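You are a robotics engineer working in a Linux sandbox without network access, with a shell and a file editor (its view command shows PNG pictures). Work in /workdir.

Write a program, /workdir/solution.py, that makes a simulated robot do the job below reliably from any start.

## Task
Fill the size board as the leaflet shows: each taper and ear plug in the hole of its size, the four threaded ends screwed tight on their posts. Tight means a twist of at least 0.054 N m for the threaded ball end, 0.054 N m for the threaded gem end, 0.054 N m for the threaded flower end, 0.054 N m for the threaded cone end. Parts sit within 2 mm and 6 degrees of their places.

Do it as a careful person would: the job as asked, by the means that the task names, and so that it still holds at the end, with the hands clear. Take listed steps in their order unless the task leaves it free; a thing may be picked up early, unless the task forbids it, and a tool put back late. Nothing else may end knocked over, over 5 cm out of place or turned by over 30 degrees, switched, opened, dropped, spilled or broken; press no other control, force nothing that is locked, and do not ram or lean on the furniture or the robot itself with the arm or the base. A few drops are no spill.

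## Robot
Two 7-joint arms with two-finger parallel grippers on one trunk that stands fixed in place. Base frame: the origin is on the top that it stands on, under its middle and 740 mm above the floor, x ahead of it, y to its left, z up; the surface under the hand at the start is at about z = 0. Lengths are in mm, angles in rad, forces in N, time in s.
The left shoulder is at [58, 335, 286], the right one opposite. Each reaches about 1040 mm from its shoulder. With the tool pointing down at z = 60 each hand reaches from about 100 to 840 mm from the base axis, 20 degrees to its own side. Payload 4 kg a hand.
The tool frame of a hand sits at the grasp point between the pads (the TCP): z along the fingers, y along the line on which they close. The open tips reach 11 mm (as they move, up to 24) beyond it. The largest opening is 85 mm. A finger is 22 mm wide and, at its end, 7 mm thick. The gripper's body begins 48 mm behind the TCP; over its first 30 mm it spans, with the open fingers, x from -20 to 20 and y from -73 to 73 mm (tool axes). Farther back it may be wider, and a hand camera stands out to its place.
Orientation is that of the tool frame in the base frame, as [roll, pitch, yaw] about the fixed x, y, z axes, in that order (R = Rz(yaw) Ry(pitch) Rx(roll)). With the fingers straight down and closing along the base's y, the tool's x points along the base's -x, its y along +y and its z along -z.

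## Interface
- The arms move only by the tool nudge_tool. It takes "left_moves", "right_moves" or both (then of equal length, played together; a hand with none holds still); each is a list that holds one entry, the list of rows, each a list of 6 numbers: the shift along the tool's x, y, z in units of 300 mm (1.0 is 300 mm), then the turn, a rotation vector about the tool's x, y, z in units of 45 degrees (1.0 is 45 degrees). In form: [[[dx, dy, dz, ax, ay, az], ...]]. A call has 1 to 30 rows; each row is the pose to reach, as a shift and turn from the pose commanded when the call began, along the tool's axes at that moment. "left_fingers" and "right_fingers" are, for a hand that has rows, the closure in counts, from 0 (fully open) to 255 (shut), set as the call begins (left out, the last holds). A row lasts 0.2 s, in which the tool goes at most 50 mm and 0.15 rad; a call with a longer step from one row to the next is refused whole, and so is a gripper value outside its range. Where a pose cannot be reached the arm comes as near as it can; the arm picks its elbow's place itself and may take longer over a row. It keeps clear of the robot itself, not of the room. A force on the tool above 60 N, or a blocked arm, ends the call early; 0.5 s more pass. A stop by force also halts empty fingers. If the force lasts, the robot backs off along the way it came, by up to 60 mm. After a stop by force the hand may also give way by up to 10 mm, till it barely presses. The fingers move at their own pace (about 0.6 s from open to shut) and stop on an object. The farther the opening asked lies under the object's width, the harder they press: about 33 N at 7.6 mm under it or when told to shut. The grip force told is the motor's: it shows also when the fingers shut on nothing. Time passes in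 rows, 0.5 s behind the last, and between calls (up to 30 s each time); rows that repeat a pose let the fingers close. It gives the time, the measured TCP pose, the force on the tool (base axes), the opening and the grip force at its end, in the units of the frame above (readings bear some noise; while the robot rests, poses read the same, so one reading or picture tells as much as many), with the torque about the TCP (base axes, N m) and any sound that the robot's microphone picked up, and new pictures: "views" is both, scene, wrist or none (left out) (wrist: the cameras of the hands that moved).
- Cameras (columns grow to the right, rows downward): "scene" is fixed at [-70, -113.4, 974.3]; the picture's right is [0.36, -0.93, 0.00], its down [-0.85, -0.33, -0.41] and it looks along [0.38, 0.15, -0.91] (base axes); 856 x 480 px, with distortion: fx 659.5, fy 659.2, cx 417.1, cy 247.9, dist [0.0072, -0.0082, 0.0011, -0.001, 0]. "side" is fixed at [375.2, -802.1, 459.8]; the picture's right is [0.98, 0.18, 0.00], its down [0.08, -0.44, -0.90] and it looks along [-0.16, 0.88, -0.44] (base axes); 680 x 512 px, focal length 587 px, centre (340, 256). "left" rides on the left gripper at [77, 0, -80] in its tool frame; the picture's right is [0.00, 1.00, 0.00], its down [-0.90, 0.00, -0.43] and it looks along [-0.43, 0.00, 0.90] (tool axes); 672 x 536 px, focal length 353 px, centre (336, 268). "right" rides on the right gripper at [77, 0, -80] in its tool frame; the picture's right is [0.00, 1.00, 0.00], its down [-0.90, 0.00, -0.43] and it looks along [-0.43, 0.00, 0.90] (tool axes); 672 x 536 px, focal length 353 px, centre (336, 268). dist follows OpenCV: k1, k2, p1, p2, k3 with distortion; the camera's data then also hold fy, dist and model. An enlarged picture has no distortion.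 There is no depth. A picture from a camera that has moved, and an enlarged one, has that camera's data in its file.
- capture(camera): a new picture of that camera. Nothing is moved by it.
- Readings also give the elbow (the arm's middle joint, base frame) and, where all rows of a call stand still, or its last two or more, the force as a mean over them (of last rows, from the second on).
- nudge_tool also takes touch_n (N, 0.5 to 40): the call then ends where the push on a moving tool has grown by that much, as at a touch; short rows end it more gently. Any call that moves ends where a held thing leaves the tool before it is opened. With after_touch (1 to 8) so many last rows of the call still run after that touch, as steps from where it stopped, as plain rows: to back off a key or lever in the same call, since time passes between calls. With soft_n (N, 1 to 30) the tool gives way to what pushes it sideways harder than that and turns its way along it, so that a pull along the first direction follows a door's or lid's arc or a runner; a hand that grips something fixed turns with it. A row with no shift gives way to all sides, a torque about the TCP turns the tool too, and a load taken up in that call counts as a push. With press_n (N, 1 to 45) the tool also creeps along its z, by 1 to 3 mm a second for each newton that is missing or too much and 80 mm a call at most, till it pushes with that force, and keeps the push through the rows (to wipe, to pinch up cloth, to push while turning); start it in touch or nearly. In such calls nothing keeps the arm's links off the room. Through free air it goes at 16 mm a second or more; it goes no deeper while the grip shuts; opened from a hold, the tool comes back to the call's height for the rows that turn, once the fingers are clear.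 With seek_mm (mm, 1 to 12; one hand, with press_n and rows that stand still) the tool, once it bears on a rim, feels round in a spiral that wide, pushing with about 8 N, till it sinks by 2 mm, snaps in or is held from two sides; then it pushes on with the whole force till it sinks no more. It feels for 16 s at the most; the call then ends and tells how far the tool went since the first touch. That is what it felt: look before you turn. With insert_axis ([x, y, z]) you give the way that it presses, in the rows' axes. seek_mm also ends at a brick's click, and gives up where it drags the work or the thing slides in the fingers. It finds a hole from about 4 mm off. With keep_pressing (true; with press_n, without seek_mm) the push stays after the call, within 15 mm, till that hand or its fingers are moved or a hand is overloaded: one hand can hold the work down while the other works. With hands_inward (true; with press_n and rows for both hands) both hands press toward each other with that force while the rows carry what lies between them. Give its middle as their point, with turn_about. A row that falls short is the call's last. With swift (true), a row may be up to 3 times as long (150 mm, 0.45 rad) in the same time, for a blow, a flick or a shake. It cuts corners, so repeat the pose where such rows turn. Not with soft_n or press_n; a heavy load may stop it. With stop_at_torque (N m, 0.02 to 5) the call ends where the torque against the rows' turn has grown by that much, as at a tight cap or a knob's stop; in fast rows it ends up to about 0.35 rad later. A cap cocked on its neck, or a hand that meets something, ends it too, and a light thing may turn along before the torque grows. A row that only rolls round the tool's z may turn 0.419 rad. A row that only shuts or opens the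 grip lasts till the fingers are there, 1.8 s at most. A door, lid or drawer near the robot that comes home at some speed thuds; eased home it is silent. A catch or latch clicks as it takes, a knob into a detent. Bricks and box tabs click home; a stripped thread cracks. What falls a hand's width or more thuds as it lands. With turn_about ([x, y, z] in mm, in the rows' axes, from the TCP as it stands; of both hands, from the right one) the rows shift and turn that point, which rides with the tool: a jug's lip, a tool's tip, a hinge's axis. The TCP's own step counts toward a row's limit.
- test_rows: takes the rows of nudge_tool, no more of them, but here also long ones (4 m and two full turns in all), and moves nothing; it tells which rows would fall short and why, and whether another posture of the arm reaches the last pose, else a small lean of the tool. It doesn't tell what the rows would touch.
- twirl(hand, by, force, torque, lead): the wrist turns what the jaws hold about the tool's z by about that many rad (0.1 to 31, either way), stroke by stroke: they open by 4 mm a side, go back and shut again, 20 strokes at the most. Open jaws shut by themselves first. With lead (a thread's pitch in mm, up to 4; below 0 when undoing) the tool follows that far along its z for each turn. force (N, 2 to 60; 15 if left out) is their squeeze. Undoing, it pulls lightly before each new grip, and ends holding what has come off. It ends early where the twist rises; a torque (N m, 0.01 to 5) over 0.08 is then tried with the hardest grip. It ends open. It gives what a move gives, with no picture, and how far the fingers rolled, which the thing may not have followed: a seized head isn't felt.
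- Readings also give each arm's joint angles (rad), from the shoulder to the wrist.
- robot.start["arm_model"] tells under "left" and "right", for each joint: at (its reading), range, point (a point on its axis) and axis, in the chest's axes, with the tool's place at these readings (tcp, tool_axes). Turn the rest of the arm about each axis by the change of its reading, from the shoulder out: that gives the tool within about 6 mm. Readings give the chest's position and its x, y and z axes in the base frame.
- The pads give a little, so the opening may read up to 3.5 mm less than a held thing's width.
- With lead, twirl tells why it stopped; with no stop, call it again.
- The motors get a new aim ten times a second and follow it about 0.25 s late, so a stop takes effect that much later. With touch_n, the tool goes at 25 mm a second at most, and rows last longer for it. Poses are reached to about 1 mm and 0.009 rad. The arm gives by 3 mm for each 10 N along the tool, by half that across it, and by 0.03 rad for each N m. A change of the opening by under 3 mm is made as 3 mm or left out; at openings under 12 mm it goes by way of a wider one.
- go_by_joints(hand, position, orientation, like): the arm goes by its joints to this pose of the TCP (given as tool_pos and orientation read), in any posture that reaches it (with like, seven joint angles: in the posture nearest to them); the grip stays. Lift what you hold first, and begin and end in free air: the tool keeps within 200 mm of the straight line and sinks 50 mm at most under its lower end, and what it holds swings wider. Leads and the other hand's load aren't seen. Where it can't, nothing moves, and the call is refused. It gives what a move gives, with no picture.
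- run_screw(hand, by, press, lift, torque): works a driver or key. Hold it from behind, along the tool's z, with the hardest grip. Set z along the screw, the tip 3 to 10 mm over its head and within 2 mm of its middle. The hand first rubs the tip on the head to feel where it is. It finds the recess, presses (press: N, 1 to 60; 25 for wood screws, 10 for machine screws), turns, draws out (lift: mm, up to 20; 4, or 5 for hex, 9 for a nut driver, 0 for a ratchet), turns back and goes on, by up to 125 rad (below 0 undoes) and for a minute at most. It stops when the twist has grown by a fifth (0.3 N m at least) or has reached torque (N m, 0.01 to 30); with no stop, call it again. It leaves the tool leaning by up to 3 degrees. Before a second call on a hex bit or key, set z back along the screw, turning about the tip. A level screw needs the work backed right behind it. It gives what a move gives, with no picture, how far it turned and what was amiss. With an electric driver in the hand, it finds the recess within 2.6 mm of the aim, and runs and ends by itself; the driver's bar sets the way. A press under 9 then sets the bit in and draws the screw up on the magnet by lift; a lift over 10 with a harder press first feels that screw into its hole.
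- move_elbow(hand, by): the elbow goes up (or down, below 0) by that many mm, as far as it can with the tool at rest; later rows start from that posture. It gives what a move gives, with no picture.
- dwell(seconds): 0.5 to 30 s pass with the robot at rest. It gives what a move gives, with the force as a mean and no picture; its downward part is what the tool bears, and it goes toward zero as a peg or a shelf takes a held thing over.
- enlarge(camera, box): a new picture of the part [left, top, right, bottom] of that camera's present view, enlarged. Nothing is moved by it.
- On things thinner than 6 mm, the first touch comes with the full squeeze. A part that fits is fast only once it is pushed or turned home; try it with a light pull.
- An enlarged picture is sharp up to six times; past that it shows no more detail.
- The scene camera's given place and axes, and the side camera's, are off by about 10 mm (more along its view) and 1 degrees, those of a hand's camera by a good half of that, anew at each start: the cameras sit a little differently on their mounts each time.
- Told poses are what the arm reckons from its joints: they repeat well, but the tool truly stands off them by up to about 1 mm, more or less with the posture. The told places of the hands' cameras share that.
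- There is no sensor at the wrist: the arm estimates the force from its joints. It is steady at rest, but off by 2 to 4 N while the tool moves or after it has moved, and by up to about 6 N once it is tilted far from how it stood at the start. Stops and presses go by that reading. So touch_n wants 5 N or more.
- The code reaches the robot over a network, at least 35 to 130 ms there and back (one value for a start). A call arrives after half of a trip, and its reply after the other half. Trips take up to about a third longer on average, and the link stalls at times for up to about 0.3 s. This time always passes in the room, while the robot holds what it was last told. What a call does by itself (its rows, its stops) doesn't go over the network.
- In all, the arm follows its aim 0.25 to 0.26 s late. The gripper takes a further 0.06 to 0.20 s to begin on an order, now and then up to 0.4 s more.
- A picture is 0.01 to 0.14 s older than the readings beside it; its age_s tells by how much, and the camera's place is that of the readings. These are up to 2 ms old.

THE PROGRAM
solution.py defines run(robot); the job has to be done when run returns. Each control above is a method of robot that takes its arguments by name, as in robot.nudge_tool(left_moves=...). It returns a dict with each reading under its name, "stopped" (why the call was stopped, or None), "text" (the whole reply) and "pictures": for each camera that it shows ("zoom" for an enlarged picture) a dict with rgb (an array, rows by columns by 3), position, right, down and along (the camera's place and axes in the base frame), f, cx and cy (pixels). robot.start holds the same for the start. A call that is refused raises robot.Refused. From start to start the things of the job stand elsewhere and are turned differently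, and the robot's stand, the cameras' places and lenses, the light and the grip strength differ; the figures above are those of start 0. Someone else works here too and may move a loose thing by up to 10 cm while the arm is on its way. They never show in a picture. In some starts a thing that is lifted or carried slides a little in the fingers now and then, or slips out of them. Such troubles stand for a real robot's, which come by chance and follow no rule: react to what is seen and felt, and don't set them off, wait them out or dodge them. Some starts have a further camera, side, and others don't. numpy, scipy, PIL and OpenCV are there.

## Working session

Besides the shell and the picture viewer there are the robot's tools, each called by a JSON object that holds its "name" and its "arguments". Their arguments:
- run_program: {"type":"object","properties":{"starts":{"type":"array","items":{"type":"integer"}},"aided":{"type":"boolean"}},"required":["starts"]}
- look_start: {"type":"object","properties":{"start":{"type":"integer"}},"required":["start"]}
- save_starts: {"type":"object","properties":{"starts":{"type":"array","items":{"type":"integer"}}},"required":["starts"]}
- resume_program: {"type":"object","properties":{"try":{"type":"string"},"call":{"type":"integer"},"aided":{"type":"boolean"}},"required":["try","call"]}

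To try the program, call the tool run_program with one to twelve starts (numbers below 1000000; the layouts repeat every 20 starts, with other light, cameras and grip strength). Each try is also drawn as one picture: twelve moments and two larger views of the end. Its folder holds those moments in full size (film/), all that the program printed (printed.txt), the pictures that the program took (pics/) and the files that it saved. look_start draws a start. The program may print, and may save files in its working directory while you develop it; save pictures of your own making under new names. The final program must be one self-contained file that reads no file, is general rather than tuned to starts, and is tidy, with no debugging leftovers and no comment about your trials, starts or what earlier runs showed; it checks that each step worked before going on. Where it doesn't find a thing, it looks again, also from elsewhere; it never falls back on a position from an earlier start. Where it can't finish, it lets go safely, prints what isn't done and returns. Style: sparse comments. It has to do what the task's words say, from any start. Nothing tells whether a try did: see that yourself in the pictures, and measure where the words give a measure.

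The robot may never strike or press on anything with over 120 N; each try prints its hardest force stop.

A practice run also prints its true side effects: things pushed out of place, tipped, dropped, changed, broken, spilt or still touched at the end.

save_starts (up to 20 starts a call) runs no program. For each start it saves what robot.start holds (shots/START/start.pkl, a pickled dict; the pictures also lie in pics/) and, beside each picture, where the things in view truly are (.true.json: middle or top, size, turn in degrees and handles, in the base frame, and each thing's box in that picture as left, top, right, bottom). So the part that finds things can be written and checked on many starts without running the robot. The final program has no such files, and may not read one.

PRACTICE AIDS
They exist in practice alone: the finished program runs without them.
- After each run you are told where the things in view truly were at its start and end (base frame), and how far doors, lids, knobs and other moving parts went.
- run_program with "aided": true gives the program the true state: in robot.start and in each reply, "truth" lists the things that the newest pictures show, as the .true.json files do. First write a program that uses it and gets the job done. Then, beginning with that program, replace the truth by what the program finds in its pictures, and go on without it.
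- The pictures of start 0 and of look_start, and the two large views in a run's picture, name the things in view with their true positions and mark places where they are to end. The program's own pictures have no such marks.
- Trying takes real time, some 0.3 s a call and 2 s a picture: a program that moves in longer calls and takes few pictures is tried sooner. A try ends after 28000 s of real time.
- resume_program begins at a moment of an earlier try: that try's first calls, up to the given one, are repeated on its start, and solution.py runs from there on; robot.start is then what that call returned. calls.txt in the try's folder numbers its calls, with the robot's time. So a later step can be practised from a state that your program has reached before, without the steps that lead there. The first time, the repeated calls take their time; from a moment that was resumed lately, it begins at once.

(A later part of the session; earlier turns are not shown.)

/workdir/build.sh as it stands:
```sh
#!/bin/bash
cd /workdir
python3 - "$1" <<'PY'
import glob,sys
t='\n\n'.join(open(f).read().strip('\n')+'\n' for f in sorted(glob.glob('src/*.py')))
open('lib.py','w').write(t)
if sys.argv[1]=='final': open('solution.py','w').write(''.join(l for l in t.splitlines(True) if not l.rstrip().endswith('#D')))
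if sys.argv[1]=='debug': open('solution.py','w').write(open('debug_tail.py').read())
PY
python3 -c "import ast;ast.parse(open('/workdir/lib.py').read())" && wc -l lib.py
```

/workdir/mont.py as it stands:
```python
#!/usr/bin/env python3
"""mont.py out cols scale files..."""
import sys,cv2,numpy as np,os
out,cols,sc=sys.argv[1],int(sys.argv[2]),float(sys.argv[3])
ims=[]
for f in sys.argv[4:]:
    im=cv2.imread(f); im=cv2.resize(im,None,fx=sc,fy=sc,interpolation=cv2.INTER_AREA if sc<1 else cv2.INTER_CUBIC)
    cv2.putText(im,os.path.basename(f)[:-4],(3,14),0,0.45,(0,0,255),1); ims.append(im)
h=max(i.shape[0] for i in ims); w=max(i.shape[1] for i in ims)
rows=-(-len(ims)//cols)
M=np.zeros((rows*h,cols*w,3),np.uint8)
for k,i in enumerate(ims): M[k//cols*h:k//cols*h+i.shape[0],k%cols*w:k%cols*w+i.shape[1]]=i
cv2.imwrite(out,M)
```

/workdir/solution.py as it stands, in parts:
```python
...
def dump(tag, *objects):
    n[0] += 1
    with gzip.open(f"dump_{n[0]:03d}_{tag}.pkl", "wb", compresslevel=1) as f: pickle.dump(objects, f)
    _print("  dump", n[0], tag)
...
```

```bash
cd /workdir && grep -n -A28 "PART threaded gem" runs/034_start5126/trace.txt | cut -c1-170 | head -60; grep -n -B3 -A12 "Setback with the 16" runs/034_start5126/trace.txt | cut -c1-150; grep -n -B2 -A2 REFUSED runs/034_start5126/trace.txt | cut -c1-150
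```

```text
109:PART threaded gem end 2394
110-  seen 2 0.74 [ 512.2 -276.4    7.6] 86 0
111-  plan right aside angle 87 pitch 86 open 31 cost 38.7 [ 138. -139.   57.]
112-  near 0.71 [ 0.6  0.4 -0. ]
113-  grip 16.4 16.7 [ 0.1 -0.1  0.3]
114-  down [ 0.1 -0.   0. ] [ 2.2 -1.6 -0.8]
115:PART threaded gem end 2480
116-  seen 3 0.62 [ 137.8 -149.9    7.6] 86 0
117-  plan right standing angle 46 pitch 21 open 29 cost 17.2 [ 135. -111.   58.]
118-  near 0.68 [ 0.3  0.1 -0. ]
119-  grip 14.8 15.4 [-0.1 -0.1  0.2]
120-  held [0.68, 0.67] [ 0.8 -0.  -0.4] [ 0.1  2.3 -0. ] w 14.8
121-REFUSED it found no way there; nothing moved
122-REFUSED it found no way there; nothing moved
123-  STEP 0.08
124-  held [0.5, 0.46] [-0.3  0.1  0.4] [-0.1 -0.1  0.1] w 14.8
125-  dump 12 held
126-  down [-0.5  0.6  0.3] [ 3.1 -2.2  0.4]
127:PART threaded gem end 2558
128-  seen 2 0.8 [ 129.4 -120.1    8. ] 0 0
129-  plan left board angle 0 pitch 0 open 29 cost 2.9 [ 249. -105.  126.]
130-  near 0.88 [ 1.1 -0.8 -0. ]
131-  grip 14.8 15.4 [0.4 0.1 0.6]
132-  held [0.81, 0.8] [ 0.9 -0.1 -0.4] [-0.   3.6 -0. ] w 14.8
133-  board 0.99 [1.3 0.1 0. ]
134-  held [0.85, 0.85] [-1.3  0.  -0. ] [-0.   1.9  0. ] w 14.8
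135-  board 0.96 [ 0.1 -0.5  0. ]
136-  held [0.89, 0.89] [-0.3  0.   0. ] [ 0.  -0.2 -0. ] w 14.8
137-  touch [ 0.9 -0.4  1.1] [0.6 0.7 0.2]
138-  press [ 1.  -0.5  1.1] [-0.4  3.1  8.2]
139-  twirl 16.93 6 [-2.2  1.  25. ] None
140-  joints [ 0.627  0.911 -0.927  1.826  1.059  0.885  2.813] [330.8 143.  548. ]
141-  twirl 1.902 3 [-0.9  1.5 25.2] the twist at the wrist rose to the torque asked for
142-  joints [ 0.853  0.752 -0.51   1.817  0.658  0.67   1.089] [252.2 119.1 595. ]
143-  twirl 0.035 2 [-0.9  1.1 25.5] the twist at the wrist rose to the torque asked for
144-  joints [ 0.848  0.766 -0.531  1.792  0.663  0.714  1.145] [255.8 116.9 591. ]
145-  board 0.95 [-0.4  0.4  0. ]
146-PART threaded flower end 2721
147-  seen 2 0.79 [ 502.9 -395.6    7.2] 0 0
148-  plan right board angle 0 pitch 0 open 31 cost 3.1 [ 250. -155.  126.]
149-  near 0.76 [-0.7 -0.5 -0. ]
150-  grip 17.6 17.2 [-0.1  0.3  0.2]
151-  held [0.57, 0.57] [ 0.4 -1.  -0.2] [ 0.   2.6 -0. ] w 17.6
152-  board 1.0 [-0.7 -0.1  0. ]
153-  held [0.87, 0.86] [ 0.1 -0.  -0. ] [ 0.   0.6 -0. ] w 17.6
154-  board 0.98 [ 0.3 -0.5  0. ]
155-  held [0.89, 0.89] [-0.2  0.5  0. ] [-0.1 -0.1  0. ] w 17.6
20-  dump 2 seat
21-PART 16 mm taper 1834
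22-  board 0.87 [-0.1 -0.4  0. ]
23:Setback with the 16 mm taper: it was elsewhere.
24-PART 16 mm taper 2021
25-  seen 2 0.94 [ 355.9 -129.8   49.8] 0 28.0
26-  plan right board angle 0 pitch 0 open 30 cost 2.1 [ 356. -130.  145.]
27-  near 0.88 [-0.3 -0.3 -0. ]
28-  grip 16.0 15.8 [-0.6 -0.4 -0. ]
29-  press [-0.3  0.6 -0.4] [ 0.9 -2.4  8.4]
30-  board 0.99 [-0.4  0.4  0. ]
31-  check 16 mm taper 0.87 0.87
32-  dump 3 seat
33-PART 18 mm taper 2084
34-  seen 2 0.89 [ 355.9 -172.7   51.4] 0 28
35-  plan right board angle 0 pitch 0 open 32 cost 2.3 [ 356. -172.  145.]
119-  grip 14.8 15.4 [-0.1 -0.1  0.2]
120-  held [0.68, 0.67] [ 0.8 -0.  -0.4] [ 0.1  2.3 -0. ] w 14.8
121:REFUSED it found no way there; nothing moved
122:REFUSED it found no way there; nothing moved
123-  STEP 0.08
124-  held [0.5, 0.46] [-0.3  0.1  0.4] [-0.1 -0.1  0.1] w 14.8
```

```bash
cd /workdir && ./build.sh final && cp solution.py bak/solution_035.py && rm -rf bak/src_035 && cp -r src bak/src_035 && grep -c "#D\|dump(\|open(" solution.py
```

```text
2031 lib.py
0
```

{"name": "run_program", "arguments": {"starts": [6008,6029,6050,6071,6092,6113,6134,6155]}}

```text
start 6008: the program ran to its end; ended at 1924 s after 784 calls; force stops 0; side effects: none; picture: runs/035_start6008/film.png
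truly, at the start (base frame, mm): stretching taper middle [198.0, 324.0, 37.0], turned -104.0 degrees; stone ear plug middle [133.0, -40.0, 10.0], turned 147.0 degrees; stretching taper middle [250.0, 334.0, 38.0], turned -104.0 degrees; stone ear plug middle [142.0, -325.0, 10.0], turned 3.0 degrees; stretching taper middle [187.0, 280.0, 40.0], turned -104.0 degrees; stone ear plug middle [44.0, -171.0, 10.0], turned 120.0 degrees; stretching taper middle [228.0, 247.0, 41.0], turned -104.0 degrees; stone ear plug middle [400.0, -152.0, 19.0], turned 95.0 degrees; stretching taper middle [321.0, 437.0, 39.0], turned 144.0 degrees; stone ear plug middle [147.0, 101.0, 10.0], turned -180.0 degrees; threaded ball end middle [346.0, -76.0, 7.0], turned 18.0 degrees; threaded gem end middle [130.0, 64.0, 8.0], turned -34.0 degrees; threaded flower end middle [420.0, -73.0, 7.0], turned 109.0 degrees; threaded cone end middle [263.0, -88.0, 6.0], turned -70.0 degrees; suede tassel middle [649.0, 400.0, 305.0], turned -86.0 degrees; pompom keyring middle [649.0, -260.0, 309.0], turned -94.0 degrees
truly, at the end (base frame, mm): stretching taper middle [356.0, 154.0, 47.0], turned 115.0 degrees; stone ear plug middle [309.0, 154.0, 24.0], turned -159.0 degrees; stretching taper middle [356.0, 112.0, 48.0], turned -119.0 degrees; stone ear plug middle [309.0, 112.0, 24.0], turned 157.0 degrees; stretching taper middle [356.0, 70.0, 50.0], turned -123.0 degrees; stone ear plug middle [309.0, 70.0, 24.0], turned -96.0 degrees; stretching taper middle [355.0, 28.0, 51.0], turned -122.0 degrees; stone ear plug middle [308.0, 28.0, 24.0], turned -173.0 degrees; stretching taper middle [355.0, -14.0, 53.0], turned 68.0 degrees; stone ear plug middle [308.0, -14.0, 24.0], turned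 64.0 degrees; threaded ball end middle [250.0, 146.0, 37.0], turned -47.0 degrees; threaded gem end middle [250.0, 96.0, 34.0], turned -94.0 degrees; threaded flower end middle [249.0, 46.0, 33.0], turned 48.0 degrees; threaded cone end middle [249.0, -4.0, 37.0], turned 27.0 degrees; pompom keyring middle [649.0, -440.0, 309.0], turned -84.0 degrees; suede tassel middle [649.0, 490.0, 305.0], turned -91.0 degrees

start 6029: the program ran to its end; ended at 1863 s after 748 calls; force stops 0; side effects: none; picture: runs/035_start6029/film.png
truly, at the start (base frame, mm): stretching taper middle [261.0, 249.0, 37.0], turned -80.0 degrees; stone ear plug middle [60.0, 69.0, 10.0], turned -137.0 degrees; stretching taper middle [304.0, 280.0, 38.0], turned -80.0 degrees; stone ear plug middle [270.0, -267.0, 19.0], turned -13.0 degrees; stretching taper middle [269.0, 205.0, 40.0], turned -80.0 degrees; stone ear plug middle [324.0, -365.0, 10.0], turned -151.0 degrees; stretching taper middle [320.0, 191.0, 41.0], turned -80.0 degrees; stone ear plug middle [220.0, -208.0, 19.0], turned -131.0 degrees; stretching taper middle [160.0, 237.0, 39.0], turned 61.0 degrees; stone ear plug middle [418.0, -205.0, 10.0], turned 148.0 degrees; threaded ball end middle [266.0, -182.0, 16.0], turned 167.0 degrees; threaded gem end middle [275.0, -315.0, 8.0], turned 95.0 degrees; threaded flower end middle [128.0, 117.0, 7.0], turned -136.0 degrees; threaded cone end middle [85.0, -172.0, 6.0], turned 87.0 degrees; suede tassel middle [599.0, 350.0, 305.0], turned -86.0 degrees; leaflet middle [518.0, 57.0, 133.0], turned -81.0 degrees
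truly, at the end (base frame, mm): stretching taper middle [306.0, 104.0, 47.0], turned 116.0 degrees; stone ear plug middle [259.0, 104.0, 24.0], turned -178.0 degrees; stretching taper middle [306.0, 62.0, 48.0], turned -88.0 degrees; stone ear plug middle [259.0, 62.0, 24.0], turned 102.0 degrees; stretching taper middle [306.0, 20.0, 50.0], turned -121.0 degrees; stone ear plug middle [259.0, 20.0, 24.0], turned 136.0 degrees; stretching taper middle [306.0, -22.0, 51.0], turned -115.0 degrees; stone ear plug middle [259.0, -22.0, 24.0], turned -4.0 degrees; stretching taper middle [306.0, -64.0, 53.0], turned 17.0 degrees; stone ear plug middle [259.0, -64.0, 24.0], turned -133.0 degrees; threaded ball end middle [200.0, 95.0, 37.0], turned -141.0 degrees; threaded gem end middle [200.0, 45.0, 34.0], turned 97.0 degrees; threaded flower end middle [200.0, -6.0, 33.0], turned -153.0 degrees; threaded cone end middle [200.0, -55.0, 37.0], turned 143.0 degrees; pompom keyring middle [599.0, -490.0, 309.0], turned -84.0 degrees; suede tassel middle [599.0, 530.0, 305.0], turned -96.0 degrees

start 6050: the program ran to its end; ended at 1688 s after 706 calls; force stops 0; side effects: none; picture: runs/035_start6050/film.png
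truly, at the start (base frame, mm): stretching taper middle [350.0, 340.0, 37.0], turned -127.0 degrees; stone ear plug middle [419.0, -86.0, 10.0], turned -106.0 degrees; stretching taper middle [402.0, 329.0, 38.0], turned -127.0 degrees; stone ear plug middle [276.0, -323.0, 10.0], turned 2.0 degrees; stretching taper middle [323.0, 304.0, 40.0], turned -127.0 degrees; stone ear plug middle [91.0, -150.0, 10.0], turned 57.0 degrees; stretching taper middle [348.0, 257.0, 41.0], turned -127.0 degrees; stone ear plug middle [141.0, -38.0, 10.0], turned 119.0 degrees; stretching taper middle [199.0, 171.0, 39.0], turned -106.0 degrees; stone ear plug middle [425.0, -137.0, 10.0], turned 175.0 degrees; threaded ball end middle [76.0, -66.0, 7.0], turned 103.0 degrees; threaded gem end middle [431.0, 11.0, 8.0], turned -42.0 degrees; threaded flower end middle [398.0, -213.0, 7.0], turned -136.0 degrees; threaded cone end middle [188.0, -110.0, 5.0], turned 62.0 degrees; pompom keyring middle [649.0, -260.0, 309.0], turned -94.0 degrees; pompom keyring middle [649.0, -350.0, 309.0], turned -89.0 degrees
truly, at the end (base frame, mm): stretching taper middle [356.0, 154.0, 47.0], turned 151.0 degrees; stone ear plug middle [309.0, 154.0, 24.0], turned -47.0 degrees; stretching taper middle [356.0, 112.0, 48.0], turned -140.0 degrees; stone ear plug middle [309.0, 112.0, 24.0], turned 125.0 degrees; stretching taper middle [356.0, 70.0, 50.0], turned -161.0 degrees; stone ear plug middle [309.0, 70.0, 24.0], turned -164.0 degrees; stretching taper middle [356.0, 28.0, 51.0], turned 175.0 degrees; stone ear plug middle [309.0, 28.0, 24.0], turned 160.0 degrees; stretching taper middle [356.0, -14.0, 53.0], turned 159.0 degrees; stone ear plug middle [309.0, -14.0, 24.0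], turned 12.0 degrees; threaded ball end middle [250.0, 145.0, 37.0], turned -32.0 degrees; threaded gem end middle [250.0, 95.0, 34.0], turned -49.0 degrees; threaded flower end middle [251.0, 44.0, 33.0], turned -128.0 degrees; threaded cone end middle [250.0, -5.0, 37.0], turned 168.0 degrees; suede tassel middle [649.0, 490.0, 305.0], turned -91.0 degrees; pompom keyring middle [649.0, -440.0, 309.0], turned -84.0 degrees

start 6071: the program ran to its end; ended at 1911 s after 799 calls; force stops 0; side effects: none; picture: runs/035_start6071/film.png
truly, at the start (base frame, mm): stretching taper middle [206.0, 181.0, 37.0], turned -73.0 degrees; stone ear plug middle [391.0, -305.0, 10.0], turned 114.0 degrees; stretching taper middle [245.0, 216.0, 38.0], turned -73.0 degrees; stone ear plug middle [435.0, -284.0, 10.0], turned 41.0 degrees; stretching taper middle [219.0, 138.0, 40.0], turned -73.0 degrees; stone ear plug middle [372.0, -221.0, 10.0], turned 23.0 degrees; stretching taper middle [271.0, 130.0, 41.0], turned -73.0 degrees; stone ear plug middle [422.0, -227.0, 10.0], turned 110.0 degrees; stretching taper middle [393.0, 78.0, 39.0], turned -149.0 degrees; stone ear plug middle [417.0, -372.0, 10.0], turned 178.0 degrees; threaded ball end middle [167.0, -226.0, 7.0], turned -147.0 degrees; threaded gem end middle [418.0, -476.0, 8.0], turned 19.0 degrees; threaded flower end middle [146.0, -94.0, 7.0], turned 76.0 degrees; threaded cone end middle [163.0, -402.0, 16.0], turned 35.0 degrees; suede tassel middle [649.0, 250.0, 305.0], turned -86.0 degrees; pompom keyring middle [649.0, -410.0, 309.0], turned -94.0 degrees
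truly, at the end (base frame, mm): stretching taper middle [356.0, 4.0, 47.0], turned 25.0 degrees; stone ear plug middle [309.0, 4.0, 24.0], turned -62.0 degrees; stretching taper middle [356.0, -38.0, 48.0], turned -166.0 degrees; stone ear plug middle [309.0, -38.0, 24.0], turned -102.0 degrees; stretching taper middle [356.0, -80.0, 50.0], turned -152.0 degrees; stone ear plug middle [309.0, -80.0, 24.0], turned -102.0 degrees; stretching taper middle [355.0, -122.0, 51.0], turned -137.0 degrees; stone ear plug middle [309.0, -122.0, 24.0], turned -39.0 degrees; stretching taper middle [355.0, -164.0, 53.0], turned 125.0 degrees; stone ear plug middle [309.0, -164.0, 24.0], turned -108.0 degrees; threaded ball end middle [250.0, -5.0, 37.0], turned -158.0 degrees; threaded gem end middle [250.0, -55.0, 34.0], turned 102.0 degrees; threaded flower end middle [249.0, -104.0, 33.0], turned 69.0 degrees; threaded cone end middle [249.0, -155.0, 37.0], turned 60.0 degrees; pompom keyring middle [649.0, -500.0, 309.0], turned -89.0 degrees; suede tassel middle [649.0, 430.0, 305.0], turned -96.0 degrees
Setback with the 20 mm ear plug: the 20 mm ear plug isn't where it was.
Setback with the 20 mm ear plug: it was elsewhere.

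start 6092: the program ran to its end; ended at 3484 s after 1366 calls; force stops 0; side effects: none; picture: runs/035_start6092/film.png
truly, at the start (base frame, mm): stretching taper middle [246.0, 206.0, 37.0], turned -83.0 degrees; stone ear plug middle [104.0, -243.0, 10.0], turned -155.0 degrees; stretching taper middle [291.0, 234.0, 38.0], turned -83.0 degrees; stone ear plug middle [139.0, -230.0, 10.0], turned -92.0 degrees; stretching taper middle [252.0, 161.0, 40.0], turned -83.0 degrees; stone ear plug middle [368.0, -387.0, 10.0], turned -116.0 degrees; stretching taper middle [302.0, 145.0, 41.0], turned -83.0 degrees; stone ear plug middle [189.0, -1.0, 10.0], turned -144.0 degrees; stretching taper middle [410.0, 70.0, 39.0], turned 48.0 degrees; stone ear plug middle [264.0, -185.0, 19.0], turned 135.0 degrees; threaded ball end middle [399.0, -268.0, 7.0], turned 176.0 degrees; threaded gem end middle [421.0, -58.0, 8.0], turned -95.0 degrees; threaded flower end middle [425.0, -1.0, 7.0], turned -62.0 degrees; threaded cone end middle [462.0, -359.0, 6.0], turned 140.0 degrees; pompom keyring middle [649.0, -360.0, 309.0], turned -94.0 degrees; pompom keyring middle [649.0, -450.0, 309.0], turned -89.0 degrees
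truly, at the end (base frame, mm): stretching taper middle [356.0, 54.0, 47.0], turned 108.0 degrees; stone ear plug middle [309.0, 54.0, 24.0], turned -23.0 degrees; stretching taper middle [356.0, 12.0, 48.0], turned -91.0 degrees; stone ear plug middle [309.0, 11.0, 24.0], turned -19.0 degrees; stretching taper middle [356.0, -30.0, 50.0], turned -143.0 degrees; stone ear plug middle [309.0, -30.0, 24.0], turned 80.0 degrees; stretching taper middle [356.0, -73.0, 51.0], turned -92.0 degrees; stone ear plug middle [309.0, -72.0, 24.0], turned -135.0 degrees; stretching taper middle [355.0, -115.0, 53.0], turned -5.0 degrees; stone ear plug middle [308.0, -114.0, 24.0], turned 39.0 degrees; threaded ball end middle [250.0, 45.0, 37.0], turned -47.0 degrees; threaded gem end middle [250.0, -5.0, 34.0], turned -130.0 degrees; threaded flower end middle [251.0, -55.0, 33.0], turned -75.0 degrees; threaded cone end middle [250.0, -105.0, 37.0], turned -111.0 degrees; pompom keyring middle [649.0, -540.0, 309.0], turned -84.0 degrees; pompom keyring middle [649.0, -450.0, 309.0], turned -89.0 degrees
Setback with the 14 mm ear plug: stopped (left hand): the held thing left the tool; the commanded pose is now the measured one.
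Setback with the 14 mm ear plug: it was elsewhere.
Setback with the 16 mm ear plug: stopped (right hand): the held thing left the tool; the commanded pose is now the measured one.
Setback with the 16 mm ear plug: it was elsewhere.
Setback with the 18 mm ear plug: stopped (right hand): the held thing left the tool; the commanded pose is now the measured one.
Setback with the 18 mm ear plug: it was elsewhere.
Setback with the 20 mm ear plug: stopped in row 4 (right hand): the held thing left the tool; the commanded pose is now the measured one.
Setback with the threaded ball end: the threaded ball end isn't where it was.
Setback with the threaded ball end: it was elsewhere.

start 6113: the program ran to its end; ended at 1799 s after 785 calls; force stops 0; side effects: none; picture: runs/035_start6113/film.png
truly, at the start (base frame, mm): stretching taper middle [238.0, 335.0, 37.0], turned -92.0 degrees; stone ear plug middle [77.0, 29.0, 10.0], turned -119.0 degrees; stretching taper middle [286.0, 356.0, 38.0], turned -92.0 degrees; stone ear plug middle [407.0, -152.0, 10.0], turned -78.0 degrees; stretching taper middle [236.0, 290.0, 40.0], turned -92.0 degrees; stone ear plug middle [198.0, -58.0, 10.0], turned -159.0 degrees; stretching taper middle [284.0, 266.0, 41.0], turned -92.0 degrees; stone ear plug middle [122.0, 36.0, 10.0], turned -170.0 degrees; stretching taper middle [417.0, -13.0, 39.0], turned -6.0 degrees; stone ear plug middle [357.0, -239.0, 19.0], turned -37.0 degrees; threaded ball end middle [157.0, -120.0, 7.0], turned 37.0 degrees; threaded gem end middle [181.0, -206.0, 8.0], turned -21.0 degrees; threaded flower end middle [189.0, 37.0, 7.0], turned 124.0 degrees; threaded cone end middle [175.0, -13.0, 6.0], turned 43.0 degrees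; pompom keyring middle [649.0, -260.0, 309.0], turned -94.0 degrees; suede tassel middle [649.0, 400.0, 305.0], turned -86.0 degrees
truly, at the end (base frame, mm): stretching taper middle [357.0, 154.0, 47.0], turned 117.0 degrees; stone ear plug middle [309.0, 154.0, 24.0], turned 116.0 degrees; stretching taper middle [357.0, 111.0, 48.0], turned -152.0 degrees; stone ear plug middle [310.0, 111.0, 24.0], turned 98.0 degrees; stretching taper middle [357.0, 70.0, 50.0], turned -130.0 degrees; stone ear plug middle [310.0, 70.0, 24.0], turned -91.0 degrees; stretching taper middle [357.0, 28.0, 51.0], turned -108.0 degrees; stone ear plug middle [310.0, 28.0, 24.0], turned -141.0 degrees; stretching taper middle [356.0, -14.0, 53.0], turned -43.0 degrees; stone ear plug middle [309.0, -14.0, 24.0], turned -17.0 degrees; threaded ball end middle [251.0, 145.0, 37.0], turned 160.0 degrees; threaded gem end middle [250.0, 95.0, 34.0], turned 73.0 degrees; threaded flower end middle [250.0, 44.0, 33.0], turned -173.0 degrees; threaded cone end middle [250.0, -5.0, 37.0], turned -105.0 degrees; pompom keyring middle [649.0, -440.0, 309.0], turned -84.0 degrees; suede tassel middle [649.0, 490.0, 305.0], turned -91.0 degrees

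start 6134: the program ran to its end; ended at 2355 s after 988 calls; force stops 0; side effects: none; picture: runs/035_start6134/film.png
truly, at the start (base frame, mm): stretching taper middle [268.0, 239.0, 37.0], turned -92.0 degrees; stone ear plug middle [229.0, -328.0, 19.0], turned 90.0 degrees; stretching taper middle [317.0, 260.0, 38.0], turned -92.0 degrees; stone ear plug middle [198.0, -235.0, 8.0], turned -90.0 degrees; stretching taper middle [267.0, 194.0, 40.0], turned -92.0 degrees; stone ear plug middle [432.0, -70.0, 10.0], turned -24.0 degrees; stretching taper middle [314.0, 170.0, 41.0], turned -92.0 degrees; stone ear plug middle [303.0, -392.0, 10.0], turned 105.0 degrees; stretching taper middle [146.0, 14.0, 39.0], turned -165.0 degrees; stone ear plug middle [48.0, -168.0, 10.0], turned 153.0 degrees; threaded ball end middle [135.0, -147.0, 7.0], turned 176.0 degrees; threaded gem end middle [201.0, -186.0, 7.0], turned -74.0 degrees; threaded flower end middle [243.0, -252.0, 16.0], turned -64.0 degrees; threaded cone end middle [139.0, -335.0, 6.0], turned 131.0 degrees; pompom keyring middle [649.0, -360.0, 309.0], turned -94.0 degrees; pompom keyring middle [649.0, -450.0, 309.0], turned -89.0 degrees
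truly, at the end (base frame, mm): stretching taper middle [356.0, 54.0, 47.0], turned 121.0 degrees; stone ear plug middle [309.0, 54.0, 24.0], turned -53.0 degrees; stretching taper middle [356.0, 12.0, 48.0], turned -108.0 degrees; stone ear plug middle [309.0, 12.0, 24.0], turned -47.0 degrees; stretching taper middle [356.0, -30.0, 50.0], turned -136.0 degrees; stone ear plug middle [309.0, -30.0, 24.0], turned -24.0 degrees; stretching taper middle [356.0, -72.0, 51.0], turned -118.0 degrees; stone ear plug middle [309.0, -72.0, 24.0], turned -56.0 degrees; stretching taper middle [356.0, -114.0, 53.0], turned 149.0 degrees; stone ear plug middle [309.0, -114.0, 24.0], turned -64.0 degrees; threaded ball end middle [250.0, 45.0, 37.0], turned -68.0 degrees; threaded gem end middle [250.0, -5.0, 34.0], turned -11.0 degrees; threaded flower end middle [251.0, -54.0, 33.0], turned -53.0 degrees; threaded cone end middle [250.0, -105.0, 37.0], turned -119.0 degrees; pompom keyring middle [649.0, -540.0, 309.0], turned -84.0 degrees; pompom keyring middle [649.0, -450.0, 309.0], turned -89.0 degrees
Setback with the 12 mm ear plug: the 12 mm ear plug isn't where it was.
Setback with the 12 mm ear plug: it was elsewhere.
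Setback with the 14 mm ear plug: the 14 mm ear plug doesn't go in.

start 6155: the program ran to its end; ended at 2225 s after 883 calls; force stops 0; side effects: none; picture: runs/035_start6155/film.png
truly, at the start (base frame, mm): stretching taper middle [272.0, 311.0, 37.0], turned -78.0 degrees; stone ear plug middle [157.0, -6.0, 10.0], turned -135.0 degrees; stretching taper middle [315.0, 342.0, 38.0], turned -78.0 degrees; stone ear plug middle [159.0, 249.0, 10.0], turned 63.0 degrees; stretching taper middle [282.0, 267.0, 40.0], turned -78.0 degrees; stone ear plug middle [144.0, -103.0, 10.0], turned 1.0 degrees; stretching taper middle [333.0, 254.0, 41.0], turned -78.0 degrees; stone ear plug middle [199.0, -44.0, 10.0], turned -105.0 degrees; stretching taper middle [184.0, 403.0, 39.0], turned 116.0 degrees; stone ear plug middle [433.0, -196.0, 10.0], turned -62.0 degrees; threaded ball end middle [285.0, -286.0, 7.0], turned 45.0 degrees; threaded gem end middle [156.0, 73.0, 8.0], turned 70.0 degrees; threaded flower end middle [54.0, -126.0, 7.0], turned 103.0 degrees; threaded cone end middle [278.0, -189.0, 16.0], turned 115.0 degrees; suede tassel middle [649.0, 400.0, 305.0], turned -86.0 degrees; suede tassel middle [649.0, 490.0, 305.0], turned -91.0 degrees
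truly, at the end (base frame, mm): stretching taper middle [356.0, 154.0, 47.0], turned 120.0 degrees; stone ear plug middle [309.0, 154.0, 24.0], turned -42.0 degrees; stretching taper middle [356.0, 112.0, 48.0], turned -147.0 degrees; stone ear plug middle [309.0, 112.0, 24.0], turned -74.0 degrees; stretching taper middle [356.0, 70.0, 50.0], turned -120.0 degrees; stone ear plug middle [309.0, 70.0, 24.0], turned -56.0 degrees; stretching taper middle [356.0, 28.0, 51.0], turned -168.0 degrees; stone ear plug middle [309.0, 28.0, 24.0], turned 47.0 degrees; stretching taper middle [356.0, -14.0, 53.0], turned 117.0 degrees; stone ear plug middle [309.0, -14.0, 24.0], turned 77.0 degrees; threaded ball end middle [250.0, 145.0, 37.0], turned -55.0 degrees; threaded gem end middle [250.0, 95.0, 34.0], turned 58.0 degrees; threaded flower end middle [249.0, 45.0, 33.0], turned 127.0 degrees; threaded cone end middle [250.0, -5.0, 37.0], turned 114.0 degrees; pompom keyring middle [649.0, -440.0, 309.0], turned -84.0 degrees; suede tassel middle [649.0, 490.0, 305.0], turned -91.0 degrees
Setback with the 16 mm ear plug: the 16 mm ear plug isn't where it was.
Setback with the 16 mm ear plug: it was elsewhere.
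Setback with the threaded cone end: the threaded cone end isn't where it was.
```

```bash
cd /workdir && cmp solution.py bak/solution_035.py && python3 mont.py tmp/o.png 2 1.0 $(for s in 6092 6134 6155 6071; do ls runs/035_start$s/pics/*_zoom.png | sort -t/ -k4 -n | tail -1; done)
```

```text
(no output)
```

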